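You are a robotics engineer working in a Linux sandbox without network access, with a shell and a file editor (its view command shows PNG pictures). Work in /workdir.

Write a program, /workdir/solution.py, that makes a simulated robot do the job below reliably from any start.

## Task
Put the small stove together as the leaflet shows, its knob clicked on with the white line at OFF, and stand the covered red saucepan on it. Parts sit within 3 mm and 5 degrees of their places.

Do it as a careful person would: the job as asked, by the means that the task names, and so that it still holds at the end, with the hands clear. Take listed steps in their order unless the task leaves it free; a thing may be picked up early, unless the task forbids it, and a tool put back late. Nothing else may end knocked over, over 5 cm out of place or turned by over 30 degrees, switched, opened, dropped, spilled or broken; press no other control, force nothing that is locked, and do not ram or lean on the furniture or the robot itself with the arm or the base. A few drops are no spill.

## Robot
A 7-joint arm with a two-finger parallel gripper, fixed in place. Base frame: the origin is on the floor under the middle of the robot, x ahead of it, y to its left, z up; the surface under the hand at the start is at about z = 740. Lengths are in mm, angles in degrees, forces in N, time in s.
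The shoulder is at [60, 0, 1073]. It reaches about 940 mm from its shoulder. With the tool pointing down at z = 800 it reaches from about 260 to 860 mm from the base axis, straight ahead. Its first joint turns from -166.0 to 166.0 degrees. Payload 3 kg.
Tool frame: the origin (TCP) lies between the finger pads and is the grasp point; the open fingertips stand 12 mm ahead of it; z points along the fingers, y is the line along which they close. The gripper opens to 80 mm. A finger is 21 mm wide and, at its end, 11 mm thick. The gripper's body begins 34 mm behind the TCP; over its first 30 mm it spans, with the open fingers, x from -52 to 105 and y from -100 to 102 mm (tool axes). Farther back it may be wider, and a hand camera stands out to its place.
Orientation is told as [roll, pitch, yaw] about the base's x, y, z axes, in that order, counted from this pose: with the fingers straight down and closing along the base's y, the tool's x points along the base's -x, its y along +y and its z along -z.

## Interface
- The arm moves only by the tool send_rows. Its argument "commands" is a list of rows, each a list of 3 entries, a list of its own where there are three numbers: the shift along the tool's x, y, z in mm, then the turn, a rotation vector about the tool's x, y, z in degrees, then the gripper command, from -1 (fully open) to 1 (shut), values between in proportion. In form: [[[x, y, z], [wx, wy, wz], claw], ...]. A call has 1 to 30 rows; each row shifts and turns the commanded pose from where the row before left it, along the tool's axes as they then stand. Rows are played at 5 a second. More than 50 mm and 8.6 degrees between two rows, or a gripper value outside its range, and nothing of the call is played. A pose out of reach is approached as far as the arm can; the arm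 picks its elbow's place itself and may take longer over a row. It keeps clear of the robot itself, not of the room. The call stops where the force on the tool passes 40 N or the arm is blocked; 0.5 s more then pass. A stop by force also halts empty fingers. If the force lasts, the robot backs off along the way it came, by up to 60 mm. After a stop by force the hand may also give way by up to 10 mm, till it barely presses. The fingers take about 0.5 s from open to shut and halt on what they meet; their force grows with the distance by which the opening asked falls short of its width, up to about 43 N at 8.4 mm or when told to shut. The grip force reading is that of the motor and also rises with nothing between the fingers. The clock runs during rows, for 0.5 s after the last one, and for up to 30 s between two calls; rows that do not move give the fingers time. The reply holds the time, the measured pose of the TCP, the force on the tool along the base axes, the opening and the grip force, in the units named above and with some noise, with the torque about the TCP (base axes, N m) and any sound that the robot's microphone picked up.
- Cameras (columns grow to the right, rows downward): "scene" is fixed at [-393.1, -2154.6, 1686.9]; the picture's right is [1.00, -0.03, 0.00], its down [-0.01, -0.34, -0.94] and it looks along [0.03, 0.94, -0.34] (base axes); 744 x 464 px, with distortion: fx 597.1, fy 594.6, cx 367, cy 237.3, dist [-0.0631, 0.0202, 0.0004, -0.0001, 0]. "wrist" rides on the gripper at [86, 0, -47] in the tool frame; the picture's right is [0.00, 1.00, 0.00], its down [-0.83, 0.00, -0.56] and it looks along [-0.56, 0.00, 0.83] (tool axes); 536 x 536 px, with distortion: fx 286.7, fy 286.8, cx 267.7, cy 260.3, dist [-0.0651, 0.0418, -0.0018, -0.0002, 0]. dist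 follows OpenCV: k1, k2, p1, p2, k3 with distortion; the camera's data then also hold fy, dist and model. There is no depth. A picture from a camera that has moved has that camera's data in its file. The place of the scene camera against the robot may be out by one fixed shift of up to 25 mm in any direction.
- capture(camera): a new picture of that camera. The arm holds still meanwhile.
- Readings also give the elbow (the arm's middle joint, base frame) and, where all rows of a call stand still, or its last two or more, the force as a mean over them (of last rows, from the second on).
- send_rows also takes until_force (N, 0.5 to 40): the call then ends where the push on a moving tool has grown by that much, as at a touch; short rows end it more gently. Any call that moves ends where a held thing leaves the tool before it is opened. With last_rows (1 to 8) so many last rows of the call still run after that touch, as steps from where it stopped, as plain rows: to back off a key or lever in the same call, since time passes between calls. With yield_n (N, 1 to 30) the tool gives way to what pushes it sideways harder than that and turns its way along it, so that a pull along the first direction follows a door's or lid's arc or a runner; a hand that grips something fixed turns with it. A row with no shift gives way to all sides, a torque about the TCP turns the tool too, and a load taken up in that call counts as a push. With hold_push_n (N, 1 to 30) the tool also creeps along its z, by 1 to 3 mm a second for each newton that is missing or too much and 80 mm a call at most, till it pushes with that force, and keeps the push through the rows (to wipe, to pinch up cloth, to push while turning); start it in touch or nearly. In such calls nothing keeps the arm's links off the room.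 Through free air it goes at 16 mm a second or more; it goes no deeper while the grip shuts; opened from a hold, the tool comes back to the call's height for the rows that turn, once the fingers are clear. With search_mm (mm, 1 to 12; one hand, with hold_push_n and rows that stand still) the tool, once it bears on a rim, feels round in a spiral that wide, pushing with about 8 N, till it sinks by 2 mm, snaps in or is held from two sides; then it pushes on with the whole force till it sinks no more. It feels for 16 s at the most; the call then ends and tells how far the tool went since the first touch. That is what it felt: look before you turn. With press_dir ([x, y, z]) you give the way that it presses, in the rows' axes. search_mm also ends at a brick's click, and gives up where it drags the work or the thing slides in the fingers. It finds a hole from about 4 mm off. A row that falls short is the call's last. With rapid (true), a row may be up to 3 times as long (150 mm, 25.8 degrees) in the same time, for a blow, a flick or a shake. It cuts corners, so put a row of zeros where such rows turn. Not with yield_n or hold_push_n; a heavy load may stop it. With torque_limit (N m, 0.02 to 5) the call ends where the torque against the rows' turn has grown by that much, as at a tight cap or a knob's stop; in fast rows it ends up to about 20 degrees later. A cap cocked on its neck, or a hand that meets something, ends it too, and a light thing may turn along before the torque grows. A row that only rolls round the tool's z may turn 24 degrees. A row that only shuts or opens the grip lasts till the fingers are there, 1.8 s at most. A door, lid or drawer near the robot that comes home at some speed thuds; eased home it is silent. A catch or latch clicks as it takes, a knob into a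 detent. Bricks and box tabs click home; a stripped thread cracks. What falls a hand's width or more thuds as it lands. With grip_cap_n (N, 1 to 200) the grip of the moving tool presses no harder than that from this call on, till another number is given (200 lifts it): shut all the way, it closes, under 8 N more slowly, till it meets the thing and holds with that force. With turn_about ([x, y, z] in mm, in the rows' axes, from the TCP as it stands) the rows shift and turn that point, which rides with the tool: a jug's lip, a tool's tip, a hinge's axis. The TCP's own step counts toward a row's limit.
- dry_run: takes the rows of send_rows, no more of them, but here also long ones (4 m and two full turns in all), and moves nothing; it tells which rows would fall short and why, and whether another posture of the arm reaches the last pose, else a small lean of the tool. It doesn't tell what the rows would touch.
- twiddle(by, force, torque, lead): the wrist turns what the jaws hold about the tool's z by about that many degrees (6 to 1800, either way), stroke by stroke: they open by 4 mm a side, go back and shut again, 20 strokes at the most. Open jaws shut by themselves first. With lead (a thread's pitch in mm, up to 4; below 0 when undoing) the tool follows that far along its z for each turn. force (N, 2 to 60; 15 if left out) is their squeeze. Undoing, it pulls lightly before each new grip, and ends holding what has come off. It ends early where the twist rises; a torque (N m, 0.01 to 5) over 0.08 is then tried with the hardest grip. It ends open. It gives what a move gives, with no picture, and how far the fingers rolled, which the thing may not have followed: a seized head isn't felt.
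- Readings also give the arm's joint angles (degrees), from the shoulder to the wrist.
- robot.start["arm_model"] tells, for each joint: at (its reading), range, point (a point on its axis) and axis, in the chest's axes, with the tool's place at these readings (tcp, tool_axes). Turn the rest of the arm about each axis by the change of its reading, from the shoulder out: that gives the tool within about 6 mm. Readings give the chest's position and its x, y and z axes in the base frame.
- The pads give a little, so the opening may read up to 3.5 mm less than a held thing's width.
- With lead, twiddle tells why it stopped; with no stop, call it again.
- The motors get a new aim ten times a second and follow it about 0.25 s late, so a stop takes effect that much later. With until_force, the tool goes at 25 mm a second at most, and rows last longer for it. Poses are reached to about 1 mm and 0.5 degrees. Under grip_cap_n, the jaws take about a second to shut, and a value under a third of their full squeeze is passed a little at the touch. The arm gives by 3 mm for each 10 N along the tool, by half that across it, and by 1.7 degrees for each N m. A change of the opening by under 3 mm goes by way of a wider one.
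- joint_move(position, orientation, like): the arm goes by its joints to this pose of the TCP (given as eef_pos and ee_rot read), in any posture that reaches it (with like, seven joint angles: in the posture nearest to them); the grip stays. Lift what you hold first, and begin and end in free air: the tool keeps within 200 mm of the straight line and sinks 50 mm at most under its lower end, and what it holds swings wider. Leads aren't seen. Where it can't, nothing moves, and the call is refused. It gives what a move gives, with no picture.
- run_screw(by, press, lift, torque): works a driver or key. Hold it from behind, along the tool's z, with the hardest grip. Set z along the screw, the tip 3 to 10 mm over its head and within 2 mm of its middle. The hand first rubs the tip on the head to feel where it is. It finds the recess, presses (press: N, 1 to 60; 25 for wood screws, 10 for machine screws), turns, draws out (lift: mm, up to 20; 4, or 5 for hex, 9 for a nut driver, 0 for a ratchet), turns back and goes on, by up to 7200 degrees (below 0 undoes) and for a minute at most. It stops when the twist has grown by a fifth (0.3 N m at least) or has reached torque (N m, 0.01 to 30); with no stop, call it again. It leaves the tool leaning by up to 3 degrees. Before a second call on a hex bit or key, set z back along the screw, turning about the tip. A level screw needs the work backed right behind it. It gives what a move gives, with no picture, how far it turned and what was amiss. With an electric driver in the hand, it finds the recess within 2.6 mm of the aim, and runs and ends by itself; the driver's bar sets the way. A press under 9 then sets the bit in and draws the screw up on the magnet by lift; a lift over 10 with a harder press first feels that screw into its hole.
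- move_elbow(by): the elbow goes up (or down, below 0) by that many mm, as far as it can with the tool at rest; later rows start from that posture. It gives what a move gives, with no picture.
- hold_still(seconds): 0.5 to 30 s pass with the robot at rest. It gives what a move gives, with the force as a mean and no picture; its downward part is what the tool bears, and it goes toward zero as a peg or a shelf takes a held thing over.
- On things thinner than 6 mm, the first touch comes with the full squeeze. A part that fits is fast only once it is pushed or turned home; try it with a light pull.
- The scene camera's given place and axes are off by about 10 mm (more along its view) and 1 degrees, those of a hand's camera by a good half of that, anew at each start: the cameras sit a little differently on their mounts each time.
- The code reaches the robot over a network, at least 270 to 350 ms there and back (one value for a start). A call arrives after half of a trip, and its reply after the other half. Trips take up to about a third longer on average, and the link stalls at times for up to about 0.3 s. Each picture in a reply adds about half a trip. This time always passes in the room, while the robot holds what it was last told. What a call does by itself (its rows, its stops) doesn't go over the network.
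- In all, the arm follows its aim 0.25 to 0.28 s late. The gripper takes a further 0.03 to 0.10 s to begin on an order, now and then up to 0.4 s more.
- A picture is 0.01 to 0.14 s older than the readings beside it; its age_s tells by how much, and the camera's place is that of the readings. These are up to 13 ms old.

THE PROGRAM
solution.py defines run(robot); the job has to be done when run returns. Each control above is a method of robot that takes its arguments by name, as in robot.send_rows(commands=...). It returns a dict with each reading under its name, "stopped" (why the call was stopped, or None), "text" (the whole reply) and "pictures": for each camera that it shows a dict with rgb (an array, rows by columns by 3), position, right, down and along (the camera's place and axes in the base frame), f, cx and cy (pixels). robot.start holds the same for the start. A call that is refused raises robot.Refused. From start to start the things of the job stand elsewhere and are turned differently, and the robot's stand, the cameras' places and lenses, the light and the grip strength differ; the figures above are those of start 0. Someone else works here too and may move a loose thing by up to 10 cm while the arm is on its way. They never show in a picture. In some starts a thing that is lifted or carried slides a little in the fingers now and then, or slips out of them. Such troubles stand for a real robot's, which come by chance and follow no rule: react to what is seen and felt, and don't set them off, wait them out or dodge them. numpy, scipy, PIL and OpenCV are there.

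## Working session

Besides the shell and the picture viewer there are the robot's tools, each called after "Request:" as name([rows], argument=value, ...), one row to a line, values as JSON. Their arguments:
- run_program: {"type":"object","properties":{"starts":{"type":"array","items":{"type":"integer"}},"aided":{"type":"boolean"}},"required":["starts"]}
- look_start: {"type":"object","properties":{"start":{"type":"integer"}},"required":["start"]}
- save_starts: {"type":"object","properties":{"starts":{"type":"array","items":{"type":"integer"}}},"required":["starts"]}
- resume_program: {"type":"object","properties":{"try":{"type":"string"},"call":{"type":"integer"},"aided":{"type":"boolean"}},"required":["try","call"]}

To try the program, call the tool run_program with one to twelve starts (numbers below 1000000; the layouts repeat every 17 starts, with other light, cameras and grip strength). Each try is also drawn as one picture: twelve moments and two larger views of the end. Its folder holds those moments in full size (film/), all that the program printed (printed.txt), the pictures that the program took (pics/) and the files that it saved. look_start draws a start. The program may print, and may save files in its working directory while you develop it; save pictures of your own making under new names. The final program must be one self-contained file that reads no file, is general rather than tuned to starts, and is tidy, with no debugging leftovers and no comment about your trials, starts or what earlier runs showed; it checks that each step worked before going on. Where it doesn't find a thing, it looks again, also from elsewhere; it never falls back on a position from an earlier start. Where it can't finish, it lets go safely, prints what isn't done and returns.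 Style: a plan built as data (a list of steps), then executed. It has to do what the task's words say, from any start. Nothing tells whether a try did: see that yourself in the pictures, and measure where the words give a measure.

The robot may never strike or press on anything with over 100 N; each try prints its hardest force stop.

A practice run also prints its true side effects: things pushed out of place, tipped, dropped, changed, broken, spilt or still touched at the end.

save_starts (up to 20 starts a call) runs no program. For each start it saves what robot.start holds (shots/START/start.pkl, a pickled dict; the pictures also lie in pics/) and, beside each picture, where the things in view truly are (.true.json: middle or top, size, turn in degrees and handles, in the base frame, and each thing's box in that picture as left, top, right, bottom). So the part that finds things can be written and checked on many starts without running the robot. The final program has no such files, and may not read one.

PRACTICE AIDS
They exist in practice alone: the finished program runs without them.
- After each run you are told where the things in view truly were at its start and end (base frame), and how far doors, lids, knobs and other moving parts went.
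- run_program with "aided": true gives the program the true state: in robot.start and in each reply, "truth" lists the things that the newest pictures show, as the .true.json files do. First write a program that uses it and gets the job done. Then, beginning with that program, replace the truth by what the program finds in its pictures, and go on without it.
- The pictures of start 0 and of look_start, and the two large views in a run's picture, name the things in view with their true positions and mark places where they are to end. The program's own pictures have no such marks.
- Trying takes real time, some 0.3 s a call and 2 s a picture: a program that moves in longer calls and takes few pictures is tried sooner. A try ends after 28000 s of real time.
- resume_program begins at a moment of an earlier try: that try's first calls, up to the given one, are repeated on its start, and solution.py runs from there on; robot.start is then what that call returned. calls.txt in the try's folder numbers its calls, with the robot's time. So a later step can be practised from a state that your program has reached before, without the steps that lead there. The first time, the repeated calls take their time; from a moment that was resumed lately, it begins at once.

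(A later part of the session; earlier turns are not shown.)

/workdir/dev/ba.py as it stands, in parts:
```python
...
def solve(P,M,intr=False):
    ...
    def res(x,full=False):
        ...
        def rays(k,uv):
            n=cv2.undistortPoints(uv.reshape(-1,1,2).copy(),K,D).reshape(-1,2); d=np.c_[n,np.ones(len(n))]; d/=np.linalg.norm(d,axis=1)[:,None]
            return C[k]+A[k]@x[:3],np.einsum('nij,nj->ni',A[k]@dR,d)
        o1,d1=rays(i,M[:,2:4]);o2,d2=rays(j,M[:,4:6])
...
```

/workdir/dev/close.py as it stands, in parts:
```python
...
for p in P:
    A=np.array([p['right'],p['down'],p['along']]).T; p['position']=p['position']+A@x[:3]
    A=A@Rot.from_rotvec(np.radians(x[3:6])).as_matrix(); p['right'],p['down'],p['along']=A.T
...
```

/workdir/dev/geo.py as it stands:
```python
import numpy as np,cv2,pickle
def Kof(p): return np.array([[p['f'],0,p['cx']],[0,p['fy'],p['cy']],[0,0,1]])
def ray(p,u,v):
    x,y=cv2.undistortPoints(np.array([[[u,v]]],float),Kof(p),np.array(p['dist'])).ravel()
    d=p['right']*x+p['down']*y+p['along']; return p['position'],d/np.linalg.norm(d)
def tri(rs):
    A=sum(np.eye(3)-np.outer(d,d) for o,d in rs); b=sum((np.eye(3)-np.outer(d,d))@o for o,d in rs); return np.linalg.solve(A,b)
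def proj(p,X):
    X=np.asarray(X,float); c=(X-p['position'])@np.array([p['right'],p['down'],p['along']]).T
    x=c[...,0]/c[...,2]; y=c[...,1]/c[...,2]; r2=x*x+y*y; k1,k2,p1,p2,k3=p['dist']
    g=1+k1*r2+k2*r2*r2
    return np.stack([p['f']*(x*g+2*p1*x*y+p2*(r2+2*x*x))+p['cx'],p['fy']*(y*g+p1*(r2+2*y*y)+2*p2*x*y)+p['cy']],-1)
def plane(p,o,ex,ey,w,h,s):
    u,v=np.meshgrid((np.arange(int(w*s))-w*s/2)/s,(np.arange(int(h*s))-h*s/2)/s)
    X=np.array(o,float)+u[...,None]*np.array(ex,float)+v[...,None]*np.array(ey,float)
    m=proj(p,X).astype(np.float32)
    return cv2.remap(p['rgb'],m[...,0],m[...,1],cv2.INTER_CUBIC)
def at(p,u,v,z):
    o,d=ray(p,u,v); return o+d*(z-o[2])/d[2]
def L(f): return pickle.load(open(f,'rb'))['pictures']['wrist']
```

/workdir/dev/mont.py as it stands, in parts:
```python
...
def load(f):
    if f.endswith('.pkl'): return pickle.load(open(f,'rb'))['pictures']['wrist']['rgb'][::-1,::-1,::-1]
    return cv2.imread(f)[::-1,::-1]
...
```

View /workdir/pics/a.png

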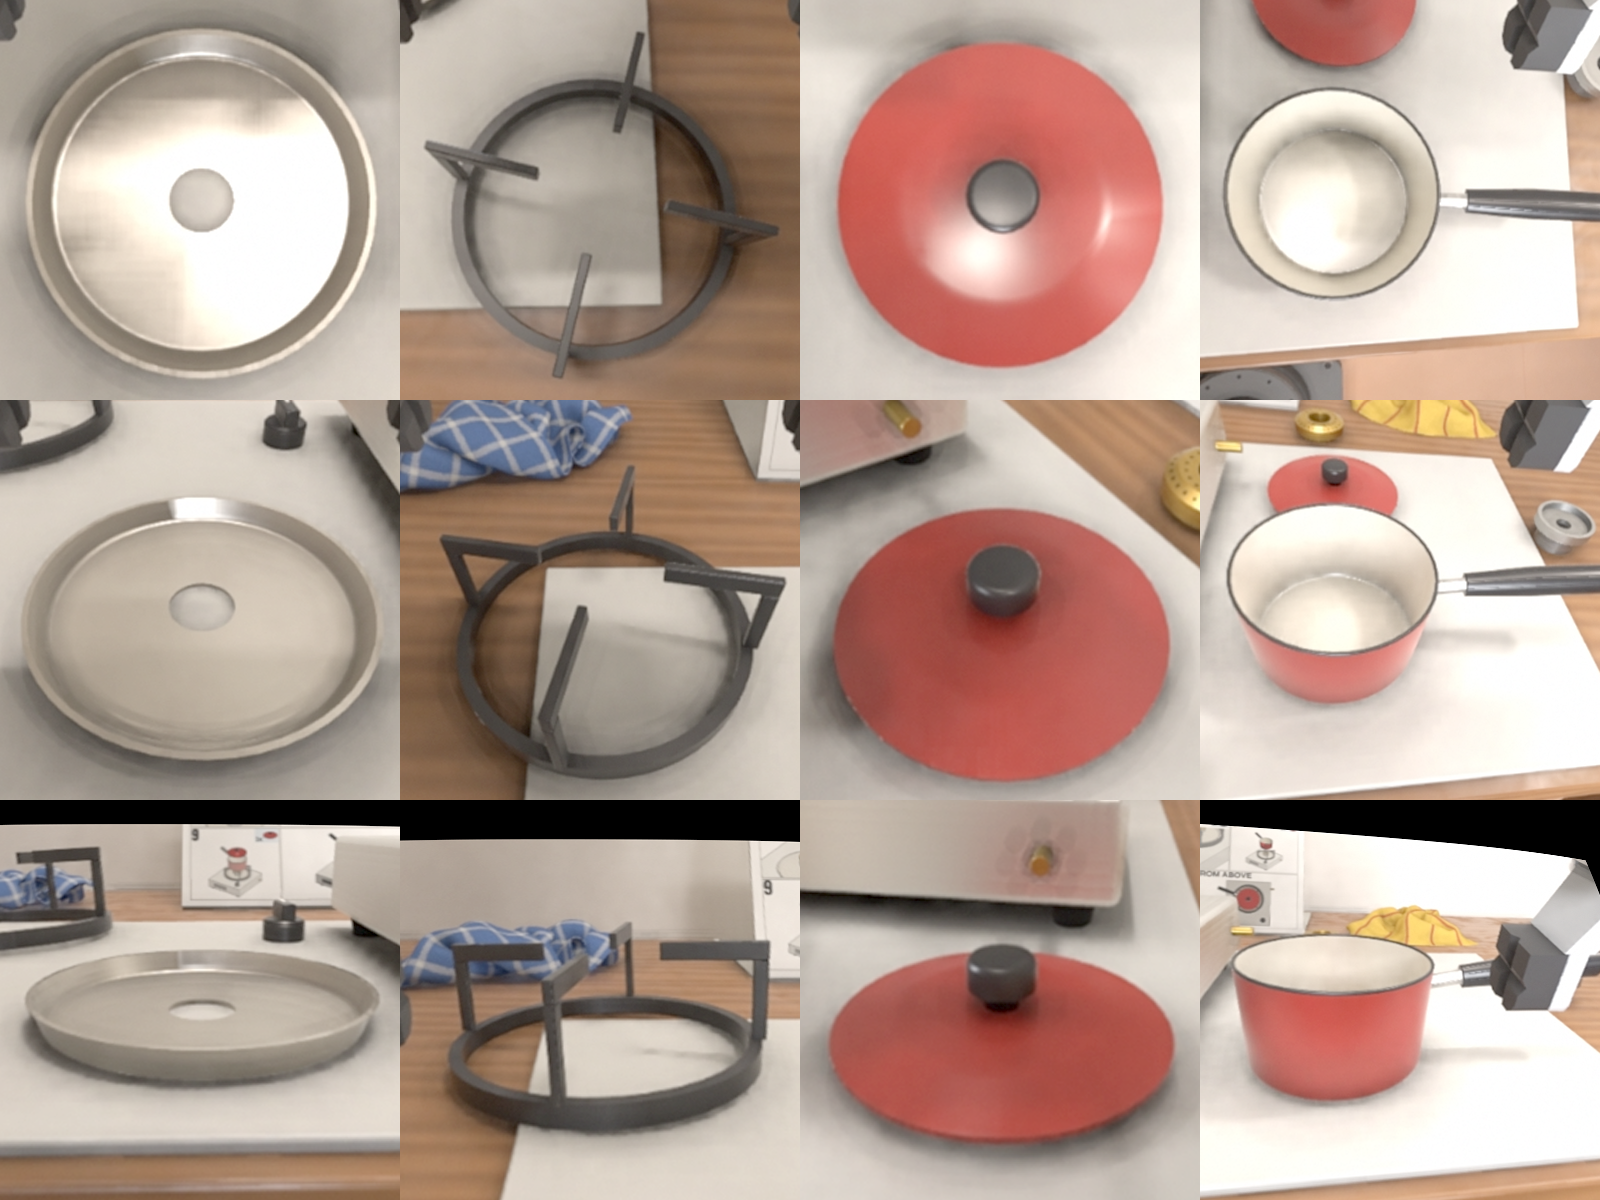

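```bash
mkdir -p /workdir/src; cd /workdir; cat > src/a_geometry.py <<'EOF'
"""Assembles the tea burner of the leaflet and stands the covered saucepan on it.

Lengths are in mm, angles in degrees, forces in N.  A pose is a 4 x 4 matrix.
The frame of a part has its origin under its middle and z along its axis.
"""
from dataclasses import dataclass
from itertools import combinations, product

import cv2
import numpy as np
from scipy.optimize import least_squares
from scipy.spatial.transform import Rotation

TABLE = 740.0
BOARD = TABLE + 6.0
UP = np.array([0.0, 0.0, 1.0])


class Trouble(Exception):
    """A step did not work out."""


# ---------------------------------------------------------------- poses

def shift(x=0.0, y=0.0, z=0.0):
    pose = np.eye(4)
    pose[:3, 3] = x, y, z
    return pose


def turn(x=0.0, y=0.0, z=0.0):
    """The pose of a rotation vector."""
    pose = np.eye(4)
    pose[:3, :3] = cv2.Rodrigues(np.radians([x, y, z]))[0]
    return pose


def rotation_vector(pose):
    return Rotation.from_matrix(pose[:3, :3]).as_rotvec(degrees=True)


def inverse(pose):
    return np.linalg.inv(pose)


def apply(pose, points):
    return np.asarray(points, float) @ pose[:3, :3].T + pose[:3, 3]


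def unit(vectors):
    return vectors / (np.linalg.norm(vectors, axis=-1, keepdims=True) + 1e-12)


def wrap(angle, period=360.0):
    return (angle + period / 2) % period - period / 2


def bearing(vector):
    return np.degrees(np.arctan2(vector[1], vector[0]))


def heading(pose):
    return bearing(pose[:3, 0])


def lean(pose):
    return np.degrees(np.arccos(np.clip(pose[2, 2], -1, 1)))


def upright(pose):
    return shift(*pose[:3, 3]) @ turn(z=heading(pose))


def apart(a, b):
    return np.linalg.norm(a[:3, 3] - b[:3, 3])


def around(count):
    """Unit vectors, evenly spread round the z axis."""
    angles = np.arange(count) * 2 * np.pi / count
    return np.c_[np.cos(angles), np.sin(angles), np.zeros(count)]


# ---------------------------------------------------------------- shapes

class Box:
    def __init__(self, x, y, z, yaw=0.0):
        self.frame = turn(z=yaw)
        self.low, self.high = np.array([x, y, z], float).T

    def corners(self):
        return apply(self.frame, list(product(*zip(self.low, self.high))))

    def edges(self):
        corners = self.corners()
        return [(corners[i], corners[j]) for i, j in combinations(range(8), 2) if i ^ j in (1, 2, 4)]

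    def distance(self, points):
        local = points @ self.frame[:3, :3]
        excess = np.maximum(self.low - local, local - self.high)
        return np.linalg.norm(np.maximum(excess, 0), axis=-1) + np.minimum(excess.max(-1), 0)

    def surface(self, step):
        ticks = [np.linspace(a, b, int((b - a) / step) + 2) for a, b in zip(self.low, self.high)]
        grid = np.array(list(product(*ticks)))
        return apply(self.frame, grid[((grid == self.low) | (grid == self.high)).any(1)])


class Shape:
    """A turned profile of (radius, height) corners and boxes, with the edges that show in a picture.

    circles are (radius, height), walls pairs of those, lines pairs of points.
    """
    CELL = 0.25

    def __init__(self, profile, circles=(), walls=(), boxes=(), lines=(), period=0.0):
        self.profile = np.array(profile, float)
        self.circles, self.walls, self.boxes, self.lines = circles, walls, boxes, lines
        self.period = period
        self.radius, self.height = self.profile.max(0)
        corners = np.vstack([[self.radius, 0, self.height]] + [box.corners() for box in boxes])
        self.span = np.hypot(corners[:, 0], corners[:, 1]).max()
        self.top = corners[:, 2].max()
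        size = (self.profile.max(0) / self.CELL + 3).astype(int)
        section = np.zeros(size[::-1], np.uint8)
        cv2.fillPoly(section, [np.round((self.profile / self.CELL + [0, 1]) * 16).astype(np.int32)], 1, shift=4)
        self.section = section > 0

    def contains(self, points):
        rows, columns = self.section.shape
        column = np.hypot(points[..., 0], points[..., 1]) / self.CELL + 0.5
        row = points[..., 2] / self.CELL + 1.5
        inside = self.section[row.clip(0, rows - 1).astype(int), column.clip(0, columns - 1).astype(int)]
        for box in self.boxes:
            local = points @ box.frame[:3, :3]
            inside = inside | ((local > box.low + 0.2) & (local < box.high - 0.2)).all(-1)
        return inside

    def hides(self, points, eye):
        """Which of the points the shape hides from the eye (all in the shape's frame)."""
        sight = unit(eye - points)
        nearest = np.maximum(-((points - UP * self.top / 2) * sight).sum(1), 0)
        size = np.hypot(self.span, self.top / 2)
        first = np.maximum(nearest - size, 1.2)
        depths = first[:, None] + (nearest + size - first)[:, None] * np.linspace(0, 1, 70) ** 1.3
        return self.contains(points[:, None] + depths[..., None] * sight[:, None]).any(1)

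    def outline(self, eye, step):
        """Points on the edges seen from the eye, and the directions of the edges there."""
        points, ways, lines = [], [], list(self.lines)
        for radius, height in self.circles:
            rim = around(int(np.clip(6.3 * radius / step, 16, 120)))
            points.append(rim * radius + UP * height)
            ways.append(np.cross(UP, rim))
        for (r0, z0), (r1, z1) in self.walls:
            cosine = (r0 + (r1 - r0) / (z1 - z0) * (eye[2] - z0)) / max(np.hypot(*eye[:2]), 1e-6)
            if abs(cosine) < 0.9:
                for side in (1, -1):
                    out = turn(z=bearing(eye) + side * np.degrees(np.arccos(cosine)))[:3, 0]
                    lines.append((out * r0 + UP * z0, out * r1 + UP * z1))
        for start, end in np.array(lines, float):
            count = int(np.clip(np.linalg.norm(end - start) / step, 2, 40))
            points.append(start + (np.arange(count)[:, None] + 1) / (count + 1) * (end - start))
            ways.append(np.tile(unit(end - start), (count, 1)))
        points, ways = np.vstack(points), np.vstack(ways)
        seen = ~self.hides(points, eye)
        return points[seen], ways[seen]
EOF
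cat > dev/sect.py <<'EOF'
# (r,z) evidence maps for turned parts
import sys; sys.path.insert(0,'dev')
from geo import *
S,Cl,T=pickle.load(open('dev/cl13.pkl','rb'))
def samp(p,uv):
    g=p.setdefault('g',cv2.GaussianBlur(p['rgb'].astype(np.float32),(0,0),.5))
    sh=uv.shape[:-1]; uv=uv.reshape(-1,sh[-1],2).astype(np.float32)
    return cv2.remap(g,uv[...,0],uv[...,1],cv2.INTER_CUBIC).reshape(*sh,3)
def ev(p,c,r,z,n=90):
    a=np.arange(n)*2*np.pi/n; e=np.c_[np.cos(a),np.sin(a),0*a]; t=np.c_[-np.sin(a),np.cos(a),0*a]
    X=np.array([c[0],c[1],0])+np.asarray(r)[...,None,None]*e+np.asarray(z)[...,None,None]*np.array([0,0,1.])
    u=proj(p,X); d=proj(p,X+.1*t)-u; d/=np.linalg.norm(d,axis=-1,keepdims=True); nn=d[...,::-1]*[1,-1]
    g=np.linalg.norm(samp(p,u+.5*nn)-samp(p,u-.5*nn),axis=-1)
    return np.sqrt(g).mean(-1)
if __name__=='__main__':
  from scipy.optimize import minimize
  jobs={'tube':((562,18),[(13.5,840.5),(11,843),(9.5,843),(13.5,821)]),'spin':((442,-62),[(11,823),(11,821)]),
  'cap':((414,479),[(16.5,755),(16.5,746)]),'base':((569,-430),[(29,770),(25.5,770),(25.5,763),(7.5,763),(29,758),(20,740)]),
  'ring':((761,-189),[(29,755),(22,760),(13,760),(29,745),(13,740)]),'knob':((628,181),[(16,760),(16,746)]),
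  'tray':((452,246),[(76,760),(73.5,760),(67,747.5),(14.5,747.5),(70,746)]),'lid':((622,-204),[(64,753),(13,782),(13,773)]),'pan':((452,-201),[(61,816),(59.5,816),(52,748)])}
  for n,(c,cs) in jobs.items():
    P=[p for p in Cl if p['name']==n]
    best=max((minimize(lambda x:-sum(ev(p,x[:2],x[2],x[3]) for p in P),np.array([*c,*cs[0]])+d,method='Nelder-Mead',options=dict(initial_simplex=np.array([*c,*cs[0]])+d+np.vstack([np.zeros(4),np.eye(4)*.6]),xatol=.02)) for d in np.random.randn(8,4)*.7),key=lambda s:-s.fun)
    c=best.x[:2]; print(n,best.x.round(2))
    for r0,z0 in cs:
        r,z=np.meshgrid(r0+np.arange(-2.5,2.5,.1),z0+np.arange(-3.5,3.5,.1)); E=sum(ev(p,c,r,z) for p in P)
        pk=(E==cv2.dilate(E,np.ones((9,9))))
        o=np.argsort(-E[pk])[:3]
        print('    ',(r0,z0),[(round(float(a),1),round(float(b),1),round(float(e),1)) for a,b,e in zip(r[pk][o],z[pk][o],E[pk][o])])
EOF
python3 dev/sect.py
```

```text
tube [562.25  17.41  13.71 840.51]
     (13.5, 840.5) [(13.7, 840.5, 19.0), (11.8, 842.7, 15.8), (13.4, 843.5, 15.1)]
     (11, 843) [(9.3, 842.7, 18.5), (13.4, 840.8, 17.4), (11.8, 842.7, 15.8)]
     (9.5, 843) [(9.3, 842.7, 18.5), (11.8, 842.7, 15.8), (11.9, 839.6, 12.5)]
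     (13.5, 821) [(14.2, 821.0, 13.9), (14.2, 824.4, 12.8), (14.6, 817.7, 12.2)]
spin [439.44 -64.59  11.83 822.97]
     (11, 823) [(11.8, 822.9, 19.3), (11.9, 821.2, 17.6), (10.3, 819.9, 9.8)]
     (11, 821) [(11.8, 822.9, 19.3), (11.9, 821.2, 17.6), (10.3, 819.9, 9.8)]
cap [413.88 478.2   16.17 754.  ]
     (16.5, 755) [(16.2, 754.0, 11.8), (15.7, 757.9, 8.1)]
     (16.5, 746) [(17.2, 746.5, 8.9), (16.9, 749.1, 8.7), (17.7, 744.2, 7.9)]
base [ 569.05 -430.44   29.01  769.93]
     (29, 770) [(29.0, 769.9, 20.2), (28.2, 773.4, 13.3), (29.8, 766.5, 13.2)]
     (25.5, 770) [(25.3, 769.9, 25.7), (24.8, 772.9, 17.0), (23.2, 770.4, 14.0)]
     (25.5, 763) [(24.6, 762.7, 16.1), (26.3, 765.2, 14.3), (26.0, 766.4, 14.0)]
     (7.5, 763) [(7.8, 763.0, 22.0), (7.6, 766.4, 16.8), (6.0, 760.6, 10.1)]
     (29, 758) [(27.4, 759.4, 13.3), (27.0, 761.4, 13.0), (27.7, 758.0, 12.8)]
     (20, 740) [(21.2, 739.9, 6.9), (21.9, 740.9, 6.9), (22.3, 742.9, 6.6)]
ring [ 761.39 -189.     29.1   755.84]
     (29, 755) [(29.1, 755.8, 17.1), (26.8, 758.3, 9.8), (27.1, 754.9, 9.4)]
     (22, 760) [(23.0, 759.8, 15.8), (23.0, 757.3, 11.4), (20.2, 760.2, 9.0)]
     (13, 760) [(13.0, 759.0, 18.1), (11.8, 762.3, 9.2)]
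     (29, 745) [(29.0, 745.6, 10.8), (28.9, 743.1, 9.5), (29.2, 748.2, 9.4)]
     (13, 740) [(12.4, 742.3, 9.2), (11.1, 742.6, 9.2), (10.5, 737.6, 7.6)]
knob [628.47 180.35  15.88 759.28]
     (16, 760) [(15.9, 759.3, 15.9), (15.7, 763.1, 15.3), (14.3, 761.7, 12.4)]
     (16, 746) [(16.5, 747.1, 14.0), (17.0, 749.4, 12.8), (17.7, 745.1, 10.9)]
tray [452.41 245.37  75.92 759.9 ]
     (76, 760) [(75.9, 759.9, 20.0), (73.5, 760.2, 17.0), (74.6, 756.6, 12.2)]
     (73.5, 760) [(75.9, 759.9, 20.0), (73.3, 760.3, 17.5), (74.6, 756.6, 12.2)]
     (67, 747.5) [(67.2, 750.9, 17.5), (67.7, 749.0, 17.3), (69.4, 744.3, 14.4)]
     (14.5, 747.5) [(14.9, 748.9, 21.8), (14.9, 746.7, 18.6), (13.3, 747.5, 12.9)]
     (70, 746) [(67.7, 749.0, 17.3), (69.7, 743.9, 14.6), (71.1, 747.8, 11.2)]
lid [ 622.44 -204.59   63.87  754.99]
     (64, 753) [(63.9, 754.9, 19.7)]
     (13, 782) [(12.7, 781.2, 17.2), (10.6, 782.7, 14.5), (11.0, 778.7, 9.4)]
     (13, 773) [(13.2, 771.2, 13.5), (13.0, 776.4, 12.5), (11.0, 776.4, 8.4)]
pan [ 455.58 -202.67   59.82  815.11]
     (61, 816) [(59.8, 815.1, 30.5), (62.3, 814.4, 25.2), (61.9, 816.1, 24.5)]
     (59.5, 816) [(59.8, 815.1, 30.5), (61.9, 816.1, 24.5), (61.9, 814.2, 24.2)]
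     (52, 748) [(54.4, 746.4, 12.2), (53.9, 750.3, 11.8), (51.9, 744.5, 7.3)]
```

```bash
cd /workdir; cat > src/c_vision.py <<'EOF'


# ---------------------------------------------------------------- pictures

def finger_boxes(opening):
    """Both fingers in the tool frame: the pad, the bend and the root of each."""
    half = opening / 2
    sections = ((10.5, (0, 11), (-9, 12)), (10.5, (2, 18), (-22, -9)), (10.5, (8, 26), (-38, -22)))
    return [Box((-width, width), sorted(side * (half + y) for y in across), z)
            for side in (1, -1) for width, across, z in sections]


class Mount:
    """How far the hand camera sits off its stated place."""

    def __init__(self):
        self.error = np.eye(4)


class Picture:
    STATED_MOUNT = shift(85.75, 0, -47.3) @ turn(y=-34.2) @ turn(z=90)

    def __init__(self, data, opening, mount):
        self.mount, self.opening = mount, opening
        self.rgb = np.ascontiguousarray(data["rgb"], np.uint8)
        self.stated = shift(*data["position"])
        left, _, right = np.linalg.svd(np.array([data["right"], data["down"], data["along"]], float).T)
        self.stated[:3, :3] = left @ right
        self.focal = np.array([data["f"], data.get("fy", data["f"])], float)
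        self.centre = np.array([data["cx"], data["cy"]], float)
        self.distortion = np.array(data.get("dist", np.zeros(5)), float)
        self.tool = self.stated @ inverse(self.STATED_MOUNT)
        white = np.percentile(self.rgb[::4, ::4].max(2), 85)
        self.tones = cv2.GaussianBlur(np.sqrt((self.rgb + 4.0) / max(white, 40.0)).astype(np.float32), (0, 0), 0.6)
        self.free = self.mask_hand()

    @property
    def pose(self):
        return self.stated @ self.mount.error

    @property
    def eye(self):
        return self.pose[:3, 3]

    def mask_hand(self):
        mask = np.ones(self.rgb.shape[:2], np.uint8)
        for box in finger_boxes(self.opening):
            cv2.fillConvexPoly(mask, cv2.convexHull(self.project(apply(self.tool, box.corners())).astype(np.int32)), 0)
        mask[-45:] = 0
        uncertain = np.array_equal(self.mount.error, np.eye(4))
        size = 51 if uncertain else 7
        return cv2.erode(mask, np.ones((size, size), np.uint8)) > 0

    def project(self, points):
        pose = self.pose
        local = (points - pose[:3, 3]) @ pose[:3, :3]
        depth = np.maximum(local[..., 2], 1e-3)
        x, y = (local[..., 0] / depth).clip(-2, 2), (local[..., 1] / depth).clip(-2, 2)
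        k1, k2, p1, p2, k3 = self.distortion
        r2 = x * x + y * y
        gain = 1 + r2 * (k1 + r2 * (k2 + r2 * k3))
        return np.stack([x * gain + 2 * p1 * x * y + p2 * (r2 + 2 * x * x),
                         y * gain + 2 * p2 * x * y + p1 * (r2 + 2 * y * y)], -1) * self.focal + self.centre

    def rays(self, pixels):
        """Unit directions in the camera's frame."""
        flat = ((pixels - self.centre) / self.focal).reshape(-1, 1, 2)
        flat = cv2.undistortPoints(flat, np.eye(3), self.distortion).reshape(-1, 2)
        return unit(np.c_[flat, np.ones(len(flat))])

    def shows(self, pixels):
        rows, columns = self.free.shape
        u, v = pixels[..., 0], pixels[..., 1]
        inside = (u > 2) & (u < columns - 3) & (v > 2) & (v < rows - 3)
        return inside & self.free[v.clip(0, rows - 1).astype(int), u.clip(0, columns - 1).astype(int)]

    def sample(self, pixels, image=None):
        """Colours at a two-dimensional array of pixels."""
        pixels = pixels.astype(np.float32)
        return cv2.remap(self.tones if image is None else image, pixels[..., 0], pixels[..., 1],
                         cv2.INTER_LINEAR, borderMode=cv2.BORDER_REPLICATE)


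def calibrate(pictures, mount):
    """Finds the camera's mounting error from features that several pictures share.

    Returns the places of those features.
    """
    sift = cv2.SIFT_create(contrastThreshold=0.012)
    features = []
    for picture in pictures:
        grey = cv2.cvtColor(picture.rgb, cv2.COLOR_RGB2GRAY)
        keys, descriptors = sift.detectAndCompute(grey, picture.free.astype(np.uint8))
        if len(keys) > 10:
            features.append((picture, picture.rays(np.array([key.pt for key in keys]) - 0.25), descriptors))
    matches = []
    for (a, rays_a, keys_a), (b, rays_b, keys_b) in combinations(features, 2):
        for best, second in cv2.BFMatcher().knnMatch(keys_a, keys_b, k=2):
            if best.distance < 0.8 * second.distance:
                matches.append((a.stated, rays_a[best.queryIdx], b.stated, rays_b[best.trainIdx]))
    if len(matches) < 100:
        raise Trouble("too little shows in the pictures to calibrate the camera")
    pose_a, ray_a, pose_b, ray_b = (np.array(column) for column in zip(*matches))

    def crossing(x):
        error = shift(*x[:3]) @ turn(*x[3:])
        a, b = pose_a @ error, pose_b @ error
        way_a, way_b = np.einsum("nij,nj->ni", a[:, :3, :3], ray_a), np.einsum("nij,nj->ni", b[:, :3, :3], ray_b)
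        normal, base = np.cross(way_a, way_b), b[:, :3, 3] - a[:, :3, 3]
        size = np.linalg.norm(normal, axis=1) + 1e-9
        depth_a, depth_b = ((np.cross(base, way) * normal).sum(1) / size ** 2 for way in (way_b, way_a))
        miss = (base * normal).sum(1) / size / (np.hypot(depth_a, depth_b) + 1e-9) * pictures[0].focal[0]
        places = a[:, :3, 3] + way_a * depth_a[:, None]
        sound = (np.minimum(depth_a, depth_b) > 80) & (size > 0.1) & (abs(places[:, 2] - TABLE - 130) < 145)
        return miss, places, sound

    x = np.zeros(6)
    for limit in (14.0, 5.0, 2.0, 1.0):
        miss, places, sound = crossing(x)
        sound &= abs(miss) < limit
        x = least_squares(lambda x: np.r_[crossing(x)[0][sound], 0.02 * x], x, loss="cauchy", f_scale=limit / 4).x
    if sound.sum() < 80:
        raise Trouble("the pictures do not agree on the camera's place")
    mount.error = shift(*x[:3]) @ turn(*x[3:])
    for picture in pictures:
        picture.free = picture.mask_hand()
    return crossing(x)[1][sound]


# ---------------------------------------------------------------- fitting shapes to pictures

PROFILE_STEP = 0.5
EDGE_CONTRAST = 0.03
RANDOM = np.random.default_rng(0)


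def nudged(shape, pose, change):
    """The pose after a shift and a turn about the shape's middle, both in its own frame."""
    middle = shift(z=shape.height / 2)
    return pose @ middle @ shift(*change[:3]) @ turn(*change[3:]) @ inverse(middle)


def edge_profiles(shape, pose, pictures, screens, reach):
    """Edge strength across each visible edge point, and how far a change of pose moves the point across."""
    ticks = np.arange(-reach - PROFILE_STEP, reach + PROFILE_STEP * 1.5, PROFILE_STEP)
    profiles, slopes = [np.zeros((0, len(ticks) - 2))], [np.zeros((0, 6))]
    for picture in pictures:
        eye = apply(inverse(pose), picture.eye)
        points, ways = shape.outline(eye, 3.0 * np.linalg.norm(eye) / picture.focal[0])
        places = apply(pose, points)
        pixels = picture.project(places)
        seen = picture.shows(pixels)
        for screen, frame in screens:
            if seen.any():
                seen[seen] = ~screen.hides(apply(inverse(frame), places[seen]), apply(inverse(frame), picture.eye))
        if seen.sum() < 6:
            continue
        points, ways, pixels = points[seen], ways[seen], pixels[seen]
        along = unit(picture.project(apply(pose, points + 0.05 * ways)) - pixels)
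        across = along[:, ::-1] * [1, -1]
        line = pixels[:, None] + ticks[:, None] * across[:, None]
        before, after = (picture.sample(line + side * along[:, None]) for side in (-0.8, 0.8))
        rise = np.linalg.norm((before + after)[:, 2:] - (before + after)[:, :-2], axis=-1) / 2
        skew = np.linalg.norm(after - before, axis=-1)[:, 1:-1] / 1.6
        profiles.append(np.maximum(rise - skew, 0))
        moved = [picture.project(apply(nudged(shape, pose, 0.05 * change), points)) for change in np.eye(6)]
        slopes.append(np.stack([((after - pixels) * across).sum(1) / 0.05 for after in moved], 1))
    return np.vstack(profiles), np.vstack(slopes)


def ridges(profiles, blur):
    """Marks the places of the edges in the profiles, nearly regardless of their contrast."""
    peak = profiles >= cv2.dilate(profiles, np.ones((1, 3), np.uint8))
    marks = peak * profiles ** 2 / (profiles ** 2 + EDGE_CONTRAST ** 2)
    widest = int(2.5 * blur / PROFILE_STEP)
    padded = np.pad(marks, ((0, 0), (widest, widest)))
    return np.max([padded[:, widest + k:widest + k + marks.shape[1]] * np.exp(-0.5 * (k * PROFILE_STEP / blur) ** 2)
                   for k in range(-widest, widest + 1)], axis=0)


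@dataclass
class Fit:
    pose: np.ndarray
    score: float = 0.0
    points: int = 0


def fit(shape, guess, pictures, spread, screens=()):
    """Fits the shape's edges to the pictures.

    spread is how far the guess may be out along and about its x, y and z.  screens are the (shape, pose)
    of things that may stand in the way.  The score is the share of the edges that the pictures bear out.
    """
    spread = np.array(spread, float) * [1, 1, 1, 1, 1, bool(shape.period)]
    change = np.zeros(6)
    for scale, blur in ((1.0, 1.6), (0.4, 1.0)):
        reach = 30 * scale
        profiles, slopes = edge_profiles(shape, nudged(shape, guess, change), pictures, screens, reach)
        if len(profiles) < 15:
            return Fit(guess)
        some = slice(None, None, len(profiles) // 500 + 1)
        marks, slopes = ridges(profiles[some], blur), slopes[some]
        best = np.zeros((1, 6))
        for count, size in ((3000, 0.6), (1000, 0.25), (600, 0.1)):
            trials = best[RANDOM.integers(len(best), size=count)] + RANDOM.normal(size=(count, 6)) * spread * scale * size
            trials = np.vstack([best, trials])
            index = np.rint((trials @ slopes.T + reach) / PROFILE_STEP).astype(int).clip(0, marks.shape[1] - 1)
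            merit = marks[np.arange(len(marks)), index].mean(1)
            merit -= 0.01 * (((change + trials) / (spread + 1e-9)) ** 2).sum(1)
            best = trials[np.argsort(-merit)[:12]]
        change += best[0]
    for blur in (1.2, 0.8, 0.8):
        reach = 4.0
        profiles, slopes = edge_profiles(shape, nudged(shape, guess, change), pictures, screens, reach)
        if len(profiles) < 15:
            return Fit(guess)
        rows = np.arange(len(profiles))
        ticks = np.arange(profiles.shape[1]) * PROFILE_STEP - reach
        merit = ridges(profiles, 0.1) * np.exp(-0.5 * (ticks / blur) ** 2)
        index = merit[:, 1:-1].argmax(1) + 1
        left, top, right = (profiles[rows, index + k] for k in (-1, 0, 1))
        offset = ticks[index] + PROFILE_STEP * ((right - left) / (2 * (2 * top - left - right) + 1e-9)).clip(-0.5, 0.5)
        weight = merit[rows, index]
        stiffness = 4.0 / (spread + 1e-4) ** 2
        change += np.linalg.solve((slopes.T * weight) @ slopes + np.diag(stiffness),
                                  (slopes.T * weight) @ offset - stiffness * change)
    return Fit(nudged(shape, guess, change), float(weight.mean()), len(weight))
EOF
cat > src/b_parts.py <<'EOF'


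# ---------------------------------------------------------------- the things of the job

def turned(profile, edges, walls, **more):
    """A shape whose visible circles and walls are given by the numbers of its profile's corners."""
    return Shape(profile, [profile[i] for i in edges], [(profile[i], profile[i + 1]) for i in walls], **more)


DECK = 75.0
SPINDLE_PLACE = (-123.0, -82.0, DECK)

TUBE = turned([(0, 0), (14, 0), (14, 19.5), (11.8, 22), (9.4, 22), (9.4, 14), (0, 14)], (1, 2, 3, 4), (1,))
SPINDLE = turned([(0, 0), (12, 0), (12, 2), (3, 2), (3, 13), (2, 14), (0, 14)], (2, 3), (3,))
STOVE_BODY = Box((-155, 105), (-120, 120), (12, DECK))

TRAY = turned([(15, 0), (70, 0), (76, 14), (73.4, 14), (67.7, 3), (15, 3)], (2, 3, 4, 5), ())
BASE = turned([(14.8, 0), (21, 0), (21, 18), (29, 18), (29, 30), (25.3, 30), (24.6, 23), (7.8, 23), (7.8, 18),
               (14.8, 18)], (1, 3, 4, 5, 6, 7), (1, 3))
RING = turned([(13, 0), (23.5, 0), (23.5, 6), (29, 6), (29, 16), (23, 20), (13, 19.5)], (3, 4, 5, 6), (3,))
CAP = turned([(0, 0), (11, 0), (12, 6), (16.5, 6), (16.5, 14), (14.5, 15.7), (0, 16)], (3, 4), (3,))

SUPPORT_ARMS = [Box((35, 85), (-2, 2), (54, 64), yaw) for yaw in (0, 90, 180, 270)]
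SUPPORT_POSTS = [Box((78, 85), (-2, 2), (10, 54), yaw) for yaw in (0, 90, 180, 270)]
SUPPORT = turned([(78, 0), (85, 0), (85, 10), (78, 10)], (0, 1, 2, 3), (), period=90, boxes=SUPPORT_ARMS + SUPPORT_POSTS,
                 lines=[edge for box in SUPPORT_ARMS + SUPPORT_POSTS for edge in box.edges()
                        if np.linalg.norm(edge[1] - edge[0]) > 20])

KNOB_RIDGE = Box((-15, 15), (-5, 5), (14, 28))
KNOB_LINE = Box((1, 15), (-1.5, 1.5), (28, 28.2))
KNOB = turned([(0, 0), (16, 0), (16, 13.5), (0, 14)], (1, 2), (1,), period=360, boxes=[KNOB_RIDGE],
              lines=[edge for box in (KNOB_RIDGE, KNOB_LINE) for edge in box.edges() if min(edge[0][2], edge[1][2]) > 20
                     and np.linalg.norm(edge[1] - edge[0]) > 2 and edge[0][2] == box.high[2]])

PAN_HANDLE = Box((76, 177), (-10, 10), (60, 81))
PAN = turned([(0, 0), (53, 0), (56, 4), (62, 69.5), (59.8, 69.5), (54, 4), (0, 3)], (3, 4), (2,), period=360,
             boxes=[PAN_HANDLE], lines=[])
LID = turned([(0, 0), (57, 0), (57, 7), (64, 7), (64, 9), (35, 17), (6, 20), (6, 25), (13, 25), (13, 35.3), (11, 37),
              (0, 37)], (4, 8, 9), (8,))
EOF
cat > dev/lib.py <<'EOF'
import glob,pickle,sys,time
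for f in sorted(glob.glob('/workdir/src/[a-y]_*.py')): exec(compile(open(f).read(),f,'exec'))
np.set_printoptions(precision=2,suppress=True,linewidth=200)
def overlay(pic,items,c,w,px=300):
    """crop round world point c, w mm wide, with model edges"""
    u=pic.project(np.array(c,float)); d=np.linalg.norm(pic.eye-c); half=w/2/d*287; s=px/(2*half)
    M=np.array([[-s,0,px/2+s*u[0]],[0,-s,px/2+s*u[1]]])
    im=cv2.warpAffine((255*(pic.rgb/255.)**.7).astype(np.uint8),M,(px,px),flags=cv2.INTER_CUBIC)
    for shape,pose in items:
        pts,_=shape.outline(apply(inverse(pose),pic.eye),w/60)
        q=pic.project(apply(pose,pts)); ok=pic.shows(q)
        for (x,y),o in zip(q@M[:,:2].T+M[:,2],ok): cv2.circle(im,(int(x*16),int(y*16)),14,(0,255,0) if o else (255,0,255),-1,cv2.LINE_AA,4)
    return im
def save(ims,cols,name='a'):
    ims=list(ims)
    while len(ims)%cols: ims.append(ims[0]*0)
    cv2.imwrite(f'/workdir/pics/{name}.png',np.vstack([np.hstack(ims[i:i+cols]) for i in range(0,len(ims),cols)])[:,:,::-1])
def desc(p): return f"{p[:3,3]} lean {lean(p):.1f} hd {heading(p):.1f}"
EOF
cat > dev/t1.py <<'EOF'
exec(open('/workdir/dev/lib.py').read())
S,T=pickle.load(open('runs/009_start13/survey.pkl','rb')); Cl,T=pickle.load(open('runs/009_start13/close.pkl','rb'))
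m=Mount(); P=[Picture(p,80,m) for p in S]; t=time.time(); pts=calibrate(P,m); print(time.time()-t,len(pts),m.error[:3,3],rotation_vector(m.error))
print(P[0].tool, S[0]['pose'])
jobs={'tube':(TUBE,shift(562,18,821),50),'spin':(SPINDLE,shift(439,-64,821),40),'cap':(CAP,shift(414,479,740),50),'base':(BASE,shift(569,-430,740),75),'ring':(RING,shift(761,-189,740),75),
'knob':(KNOB,shift(628,181,746)@turn(z=6),50),'tray':(TRAY,shift(452,246,746),170),'supp':(SUPPORT,shift(661,401,745)@turn(z=-149+45),220),'lid':(LID,shift(622,-204,746),140),'pan':(PAN,shift(455,-202,746)@turn(z=-94),300)}
ims=[]
for n,(sh,g,w) in jobs.items():
    pics=[Picture(p,80,m) for p in Cl if p['name']==n]; t=time.time()
    f=fit(sh,g,pics,(3,3,3,5,5,5)); print(n,desc(f.pose),round(f.score,2),f.points,round(time.time()-t,2))
    ims+=[overlay(p,[(sh,f.pose)],apply(f.pose,[0,0,sh.top/2]),w,266 if w<100 else 400) for p in pics]
save(ims[:18],6); save([ims[18+j*3+i] for i in range(3) for j in range(4)],4,'b')
EOF
python3 dev/t1.py
```

```text
2.780766010284424 964 [4.59 2.19 8.25] [-0.2  -0.08  0.53]
[[  -0.32   -0.94   -0.12  229.55]
 [  -0.89    0.34   -0.31  466.27]
 [   0.33    0.     -0.94 1150.11]
 [   0.      0.      0.      1.  ]] (array([ 228.8,  466.7, 1150. ]), array([[-0.32, -0.94, -0.11],
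       [-0.89,  0.34, -0.31],
       [ 0.33,  0.  , -0.94]]))
tube [562.23  17.73 821.24] lean 0.3 hd 0.0 0.59 435 0.16
spin [439.3  -64.23 821.6 ] lean 0.3 hd -0.0 0.65 182 0.09
cap [413.72 478.64 739.82] lean 2.4 hd -0.0 0.5 199 0.12
base [ 569.46 -429.98  740.25] lean 0.0 hd 0.0 0.73 966 0.29
ring [ 761.08 -189.42  740.61] lean 0.2 hd 0.0 0.57 751 0.21
knob [628.66 180.7  746.52] lean 0.1 hd 7.2 0.63 320 0.17
tray [452.86 245.77 746.29] lean 0.1 hd 0.0 0.69 1143 0.23
supp [660.57 398.39 746.64] lean 3.4 hd -104.4 0.51 2169 0.83
lid [ 622.41 -204.22  746.07] lean 0.2 hd 0.0 0.71 470 0.14
pan [ 455.59 -202.29  745.89] lean 0.2 hd -94.3 0.81 720 0.15
```

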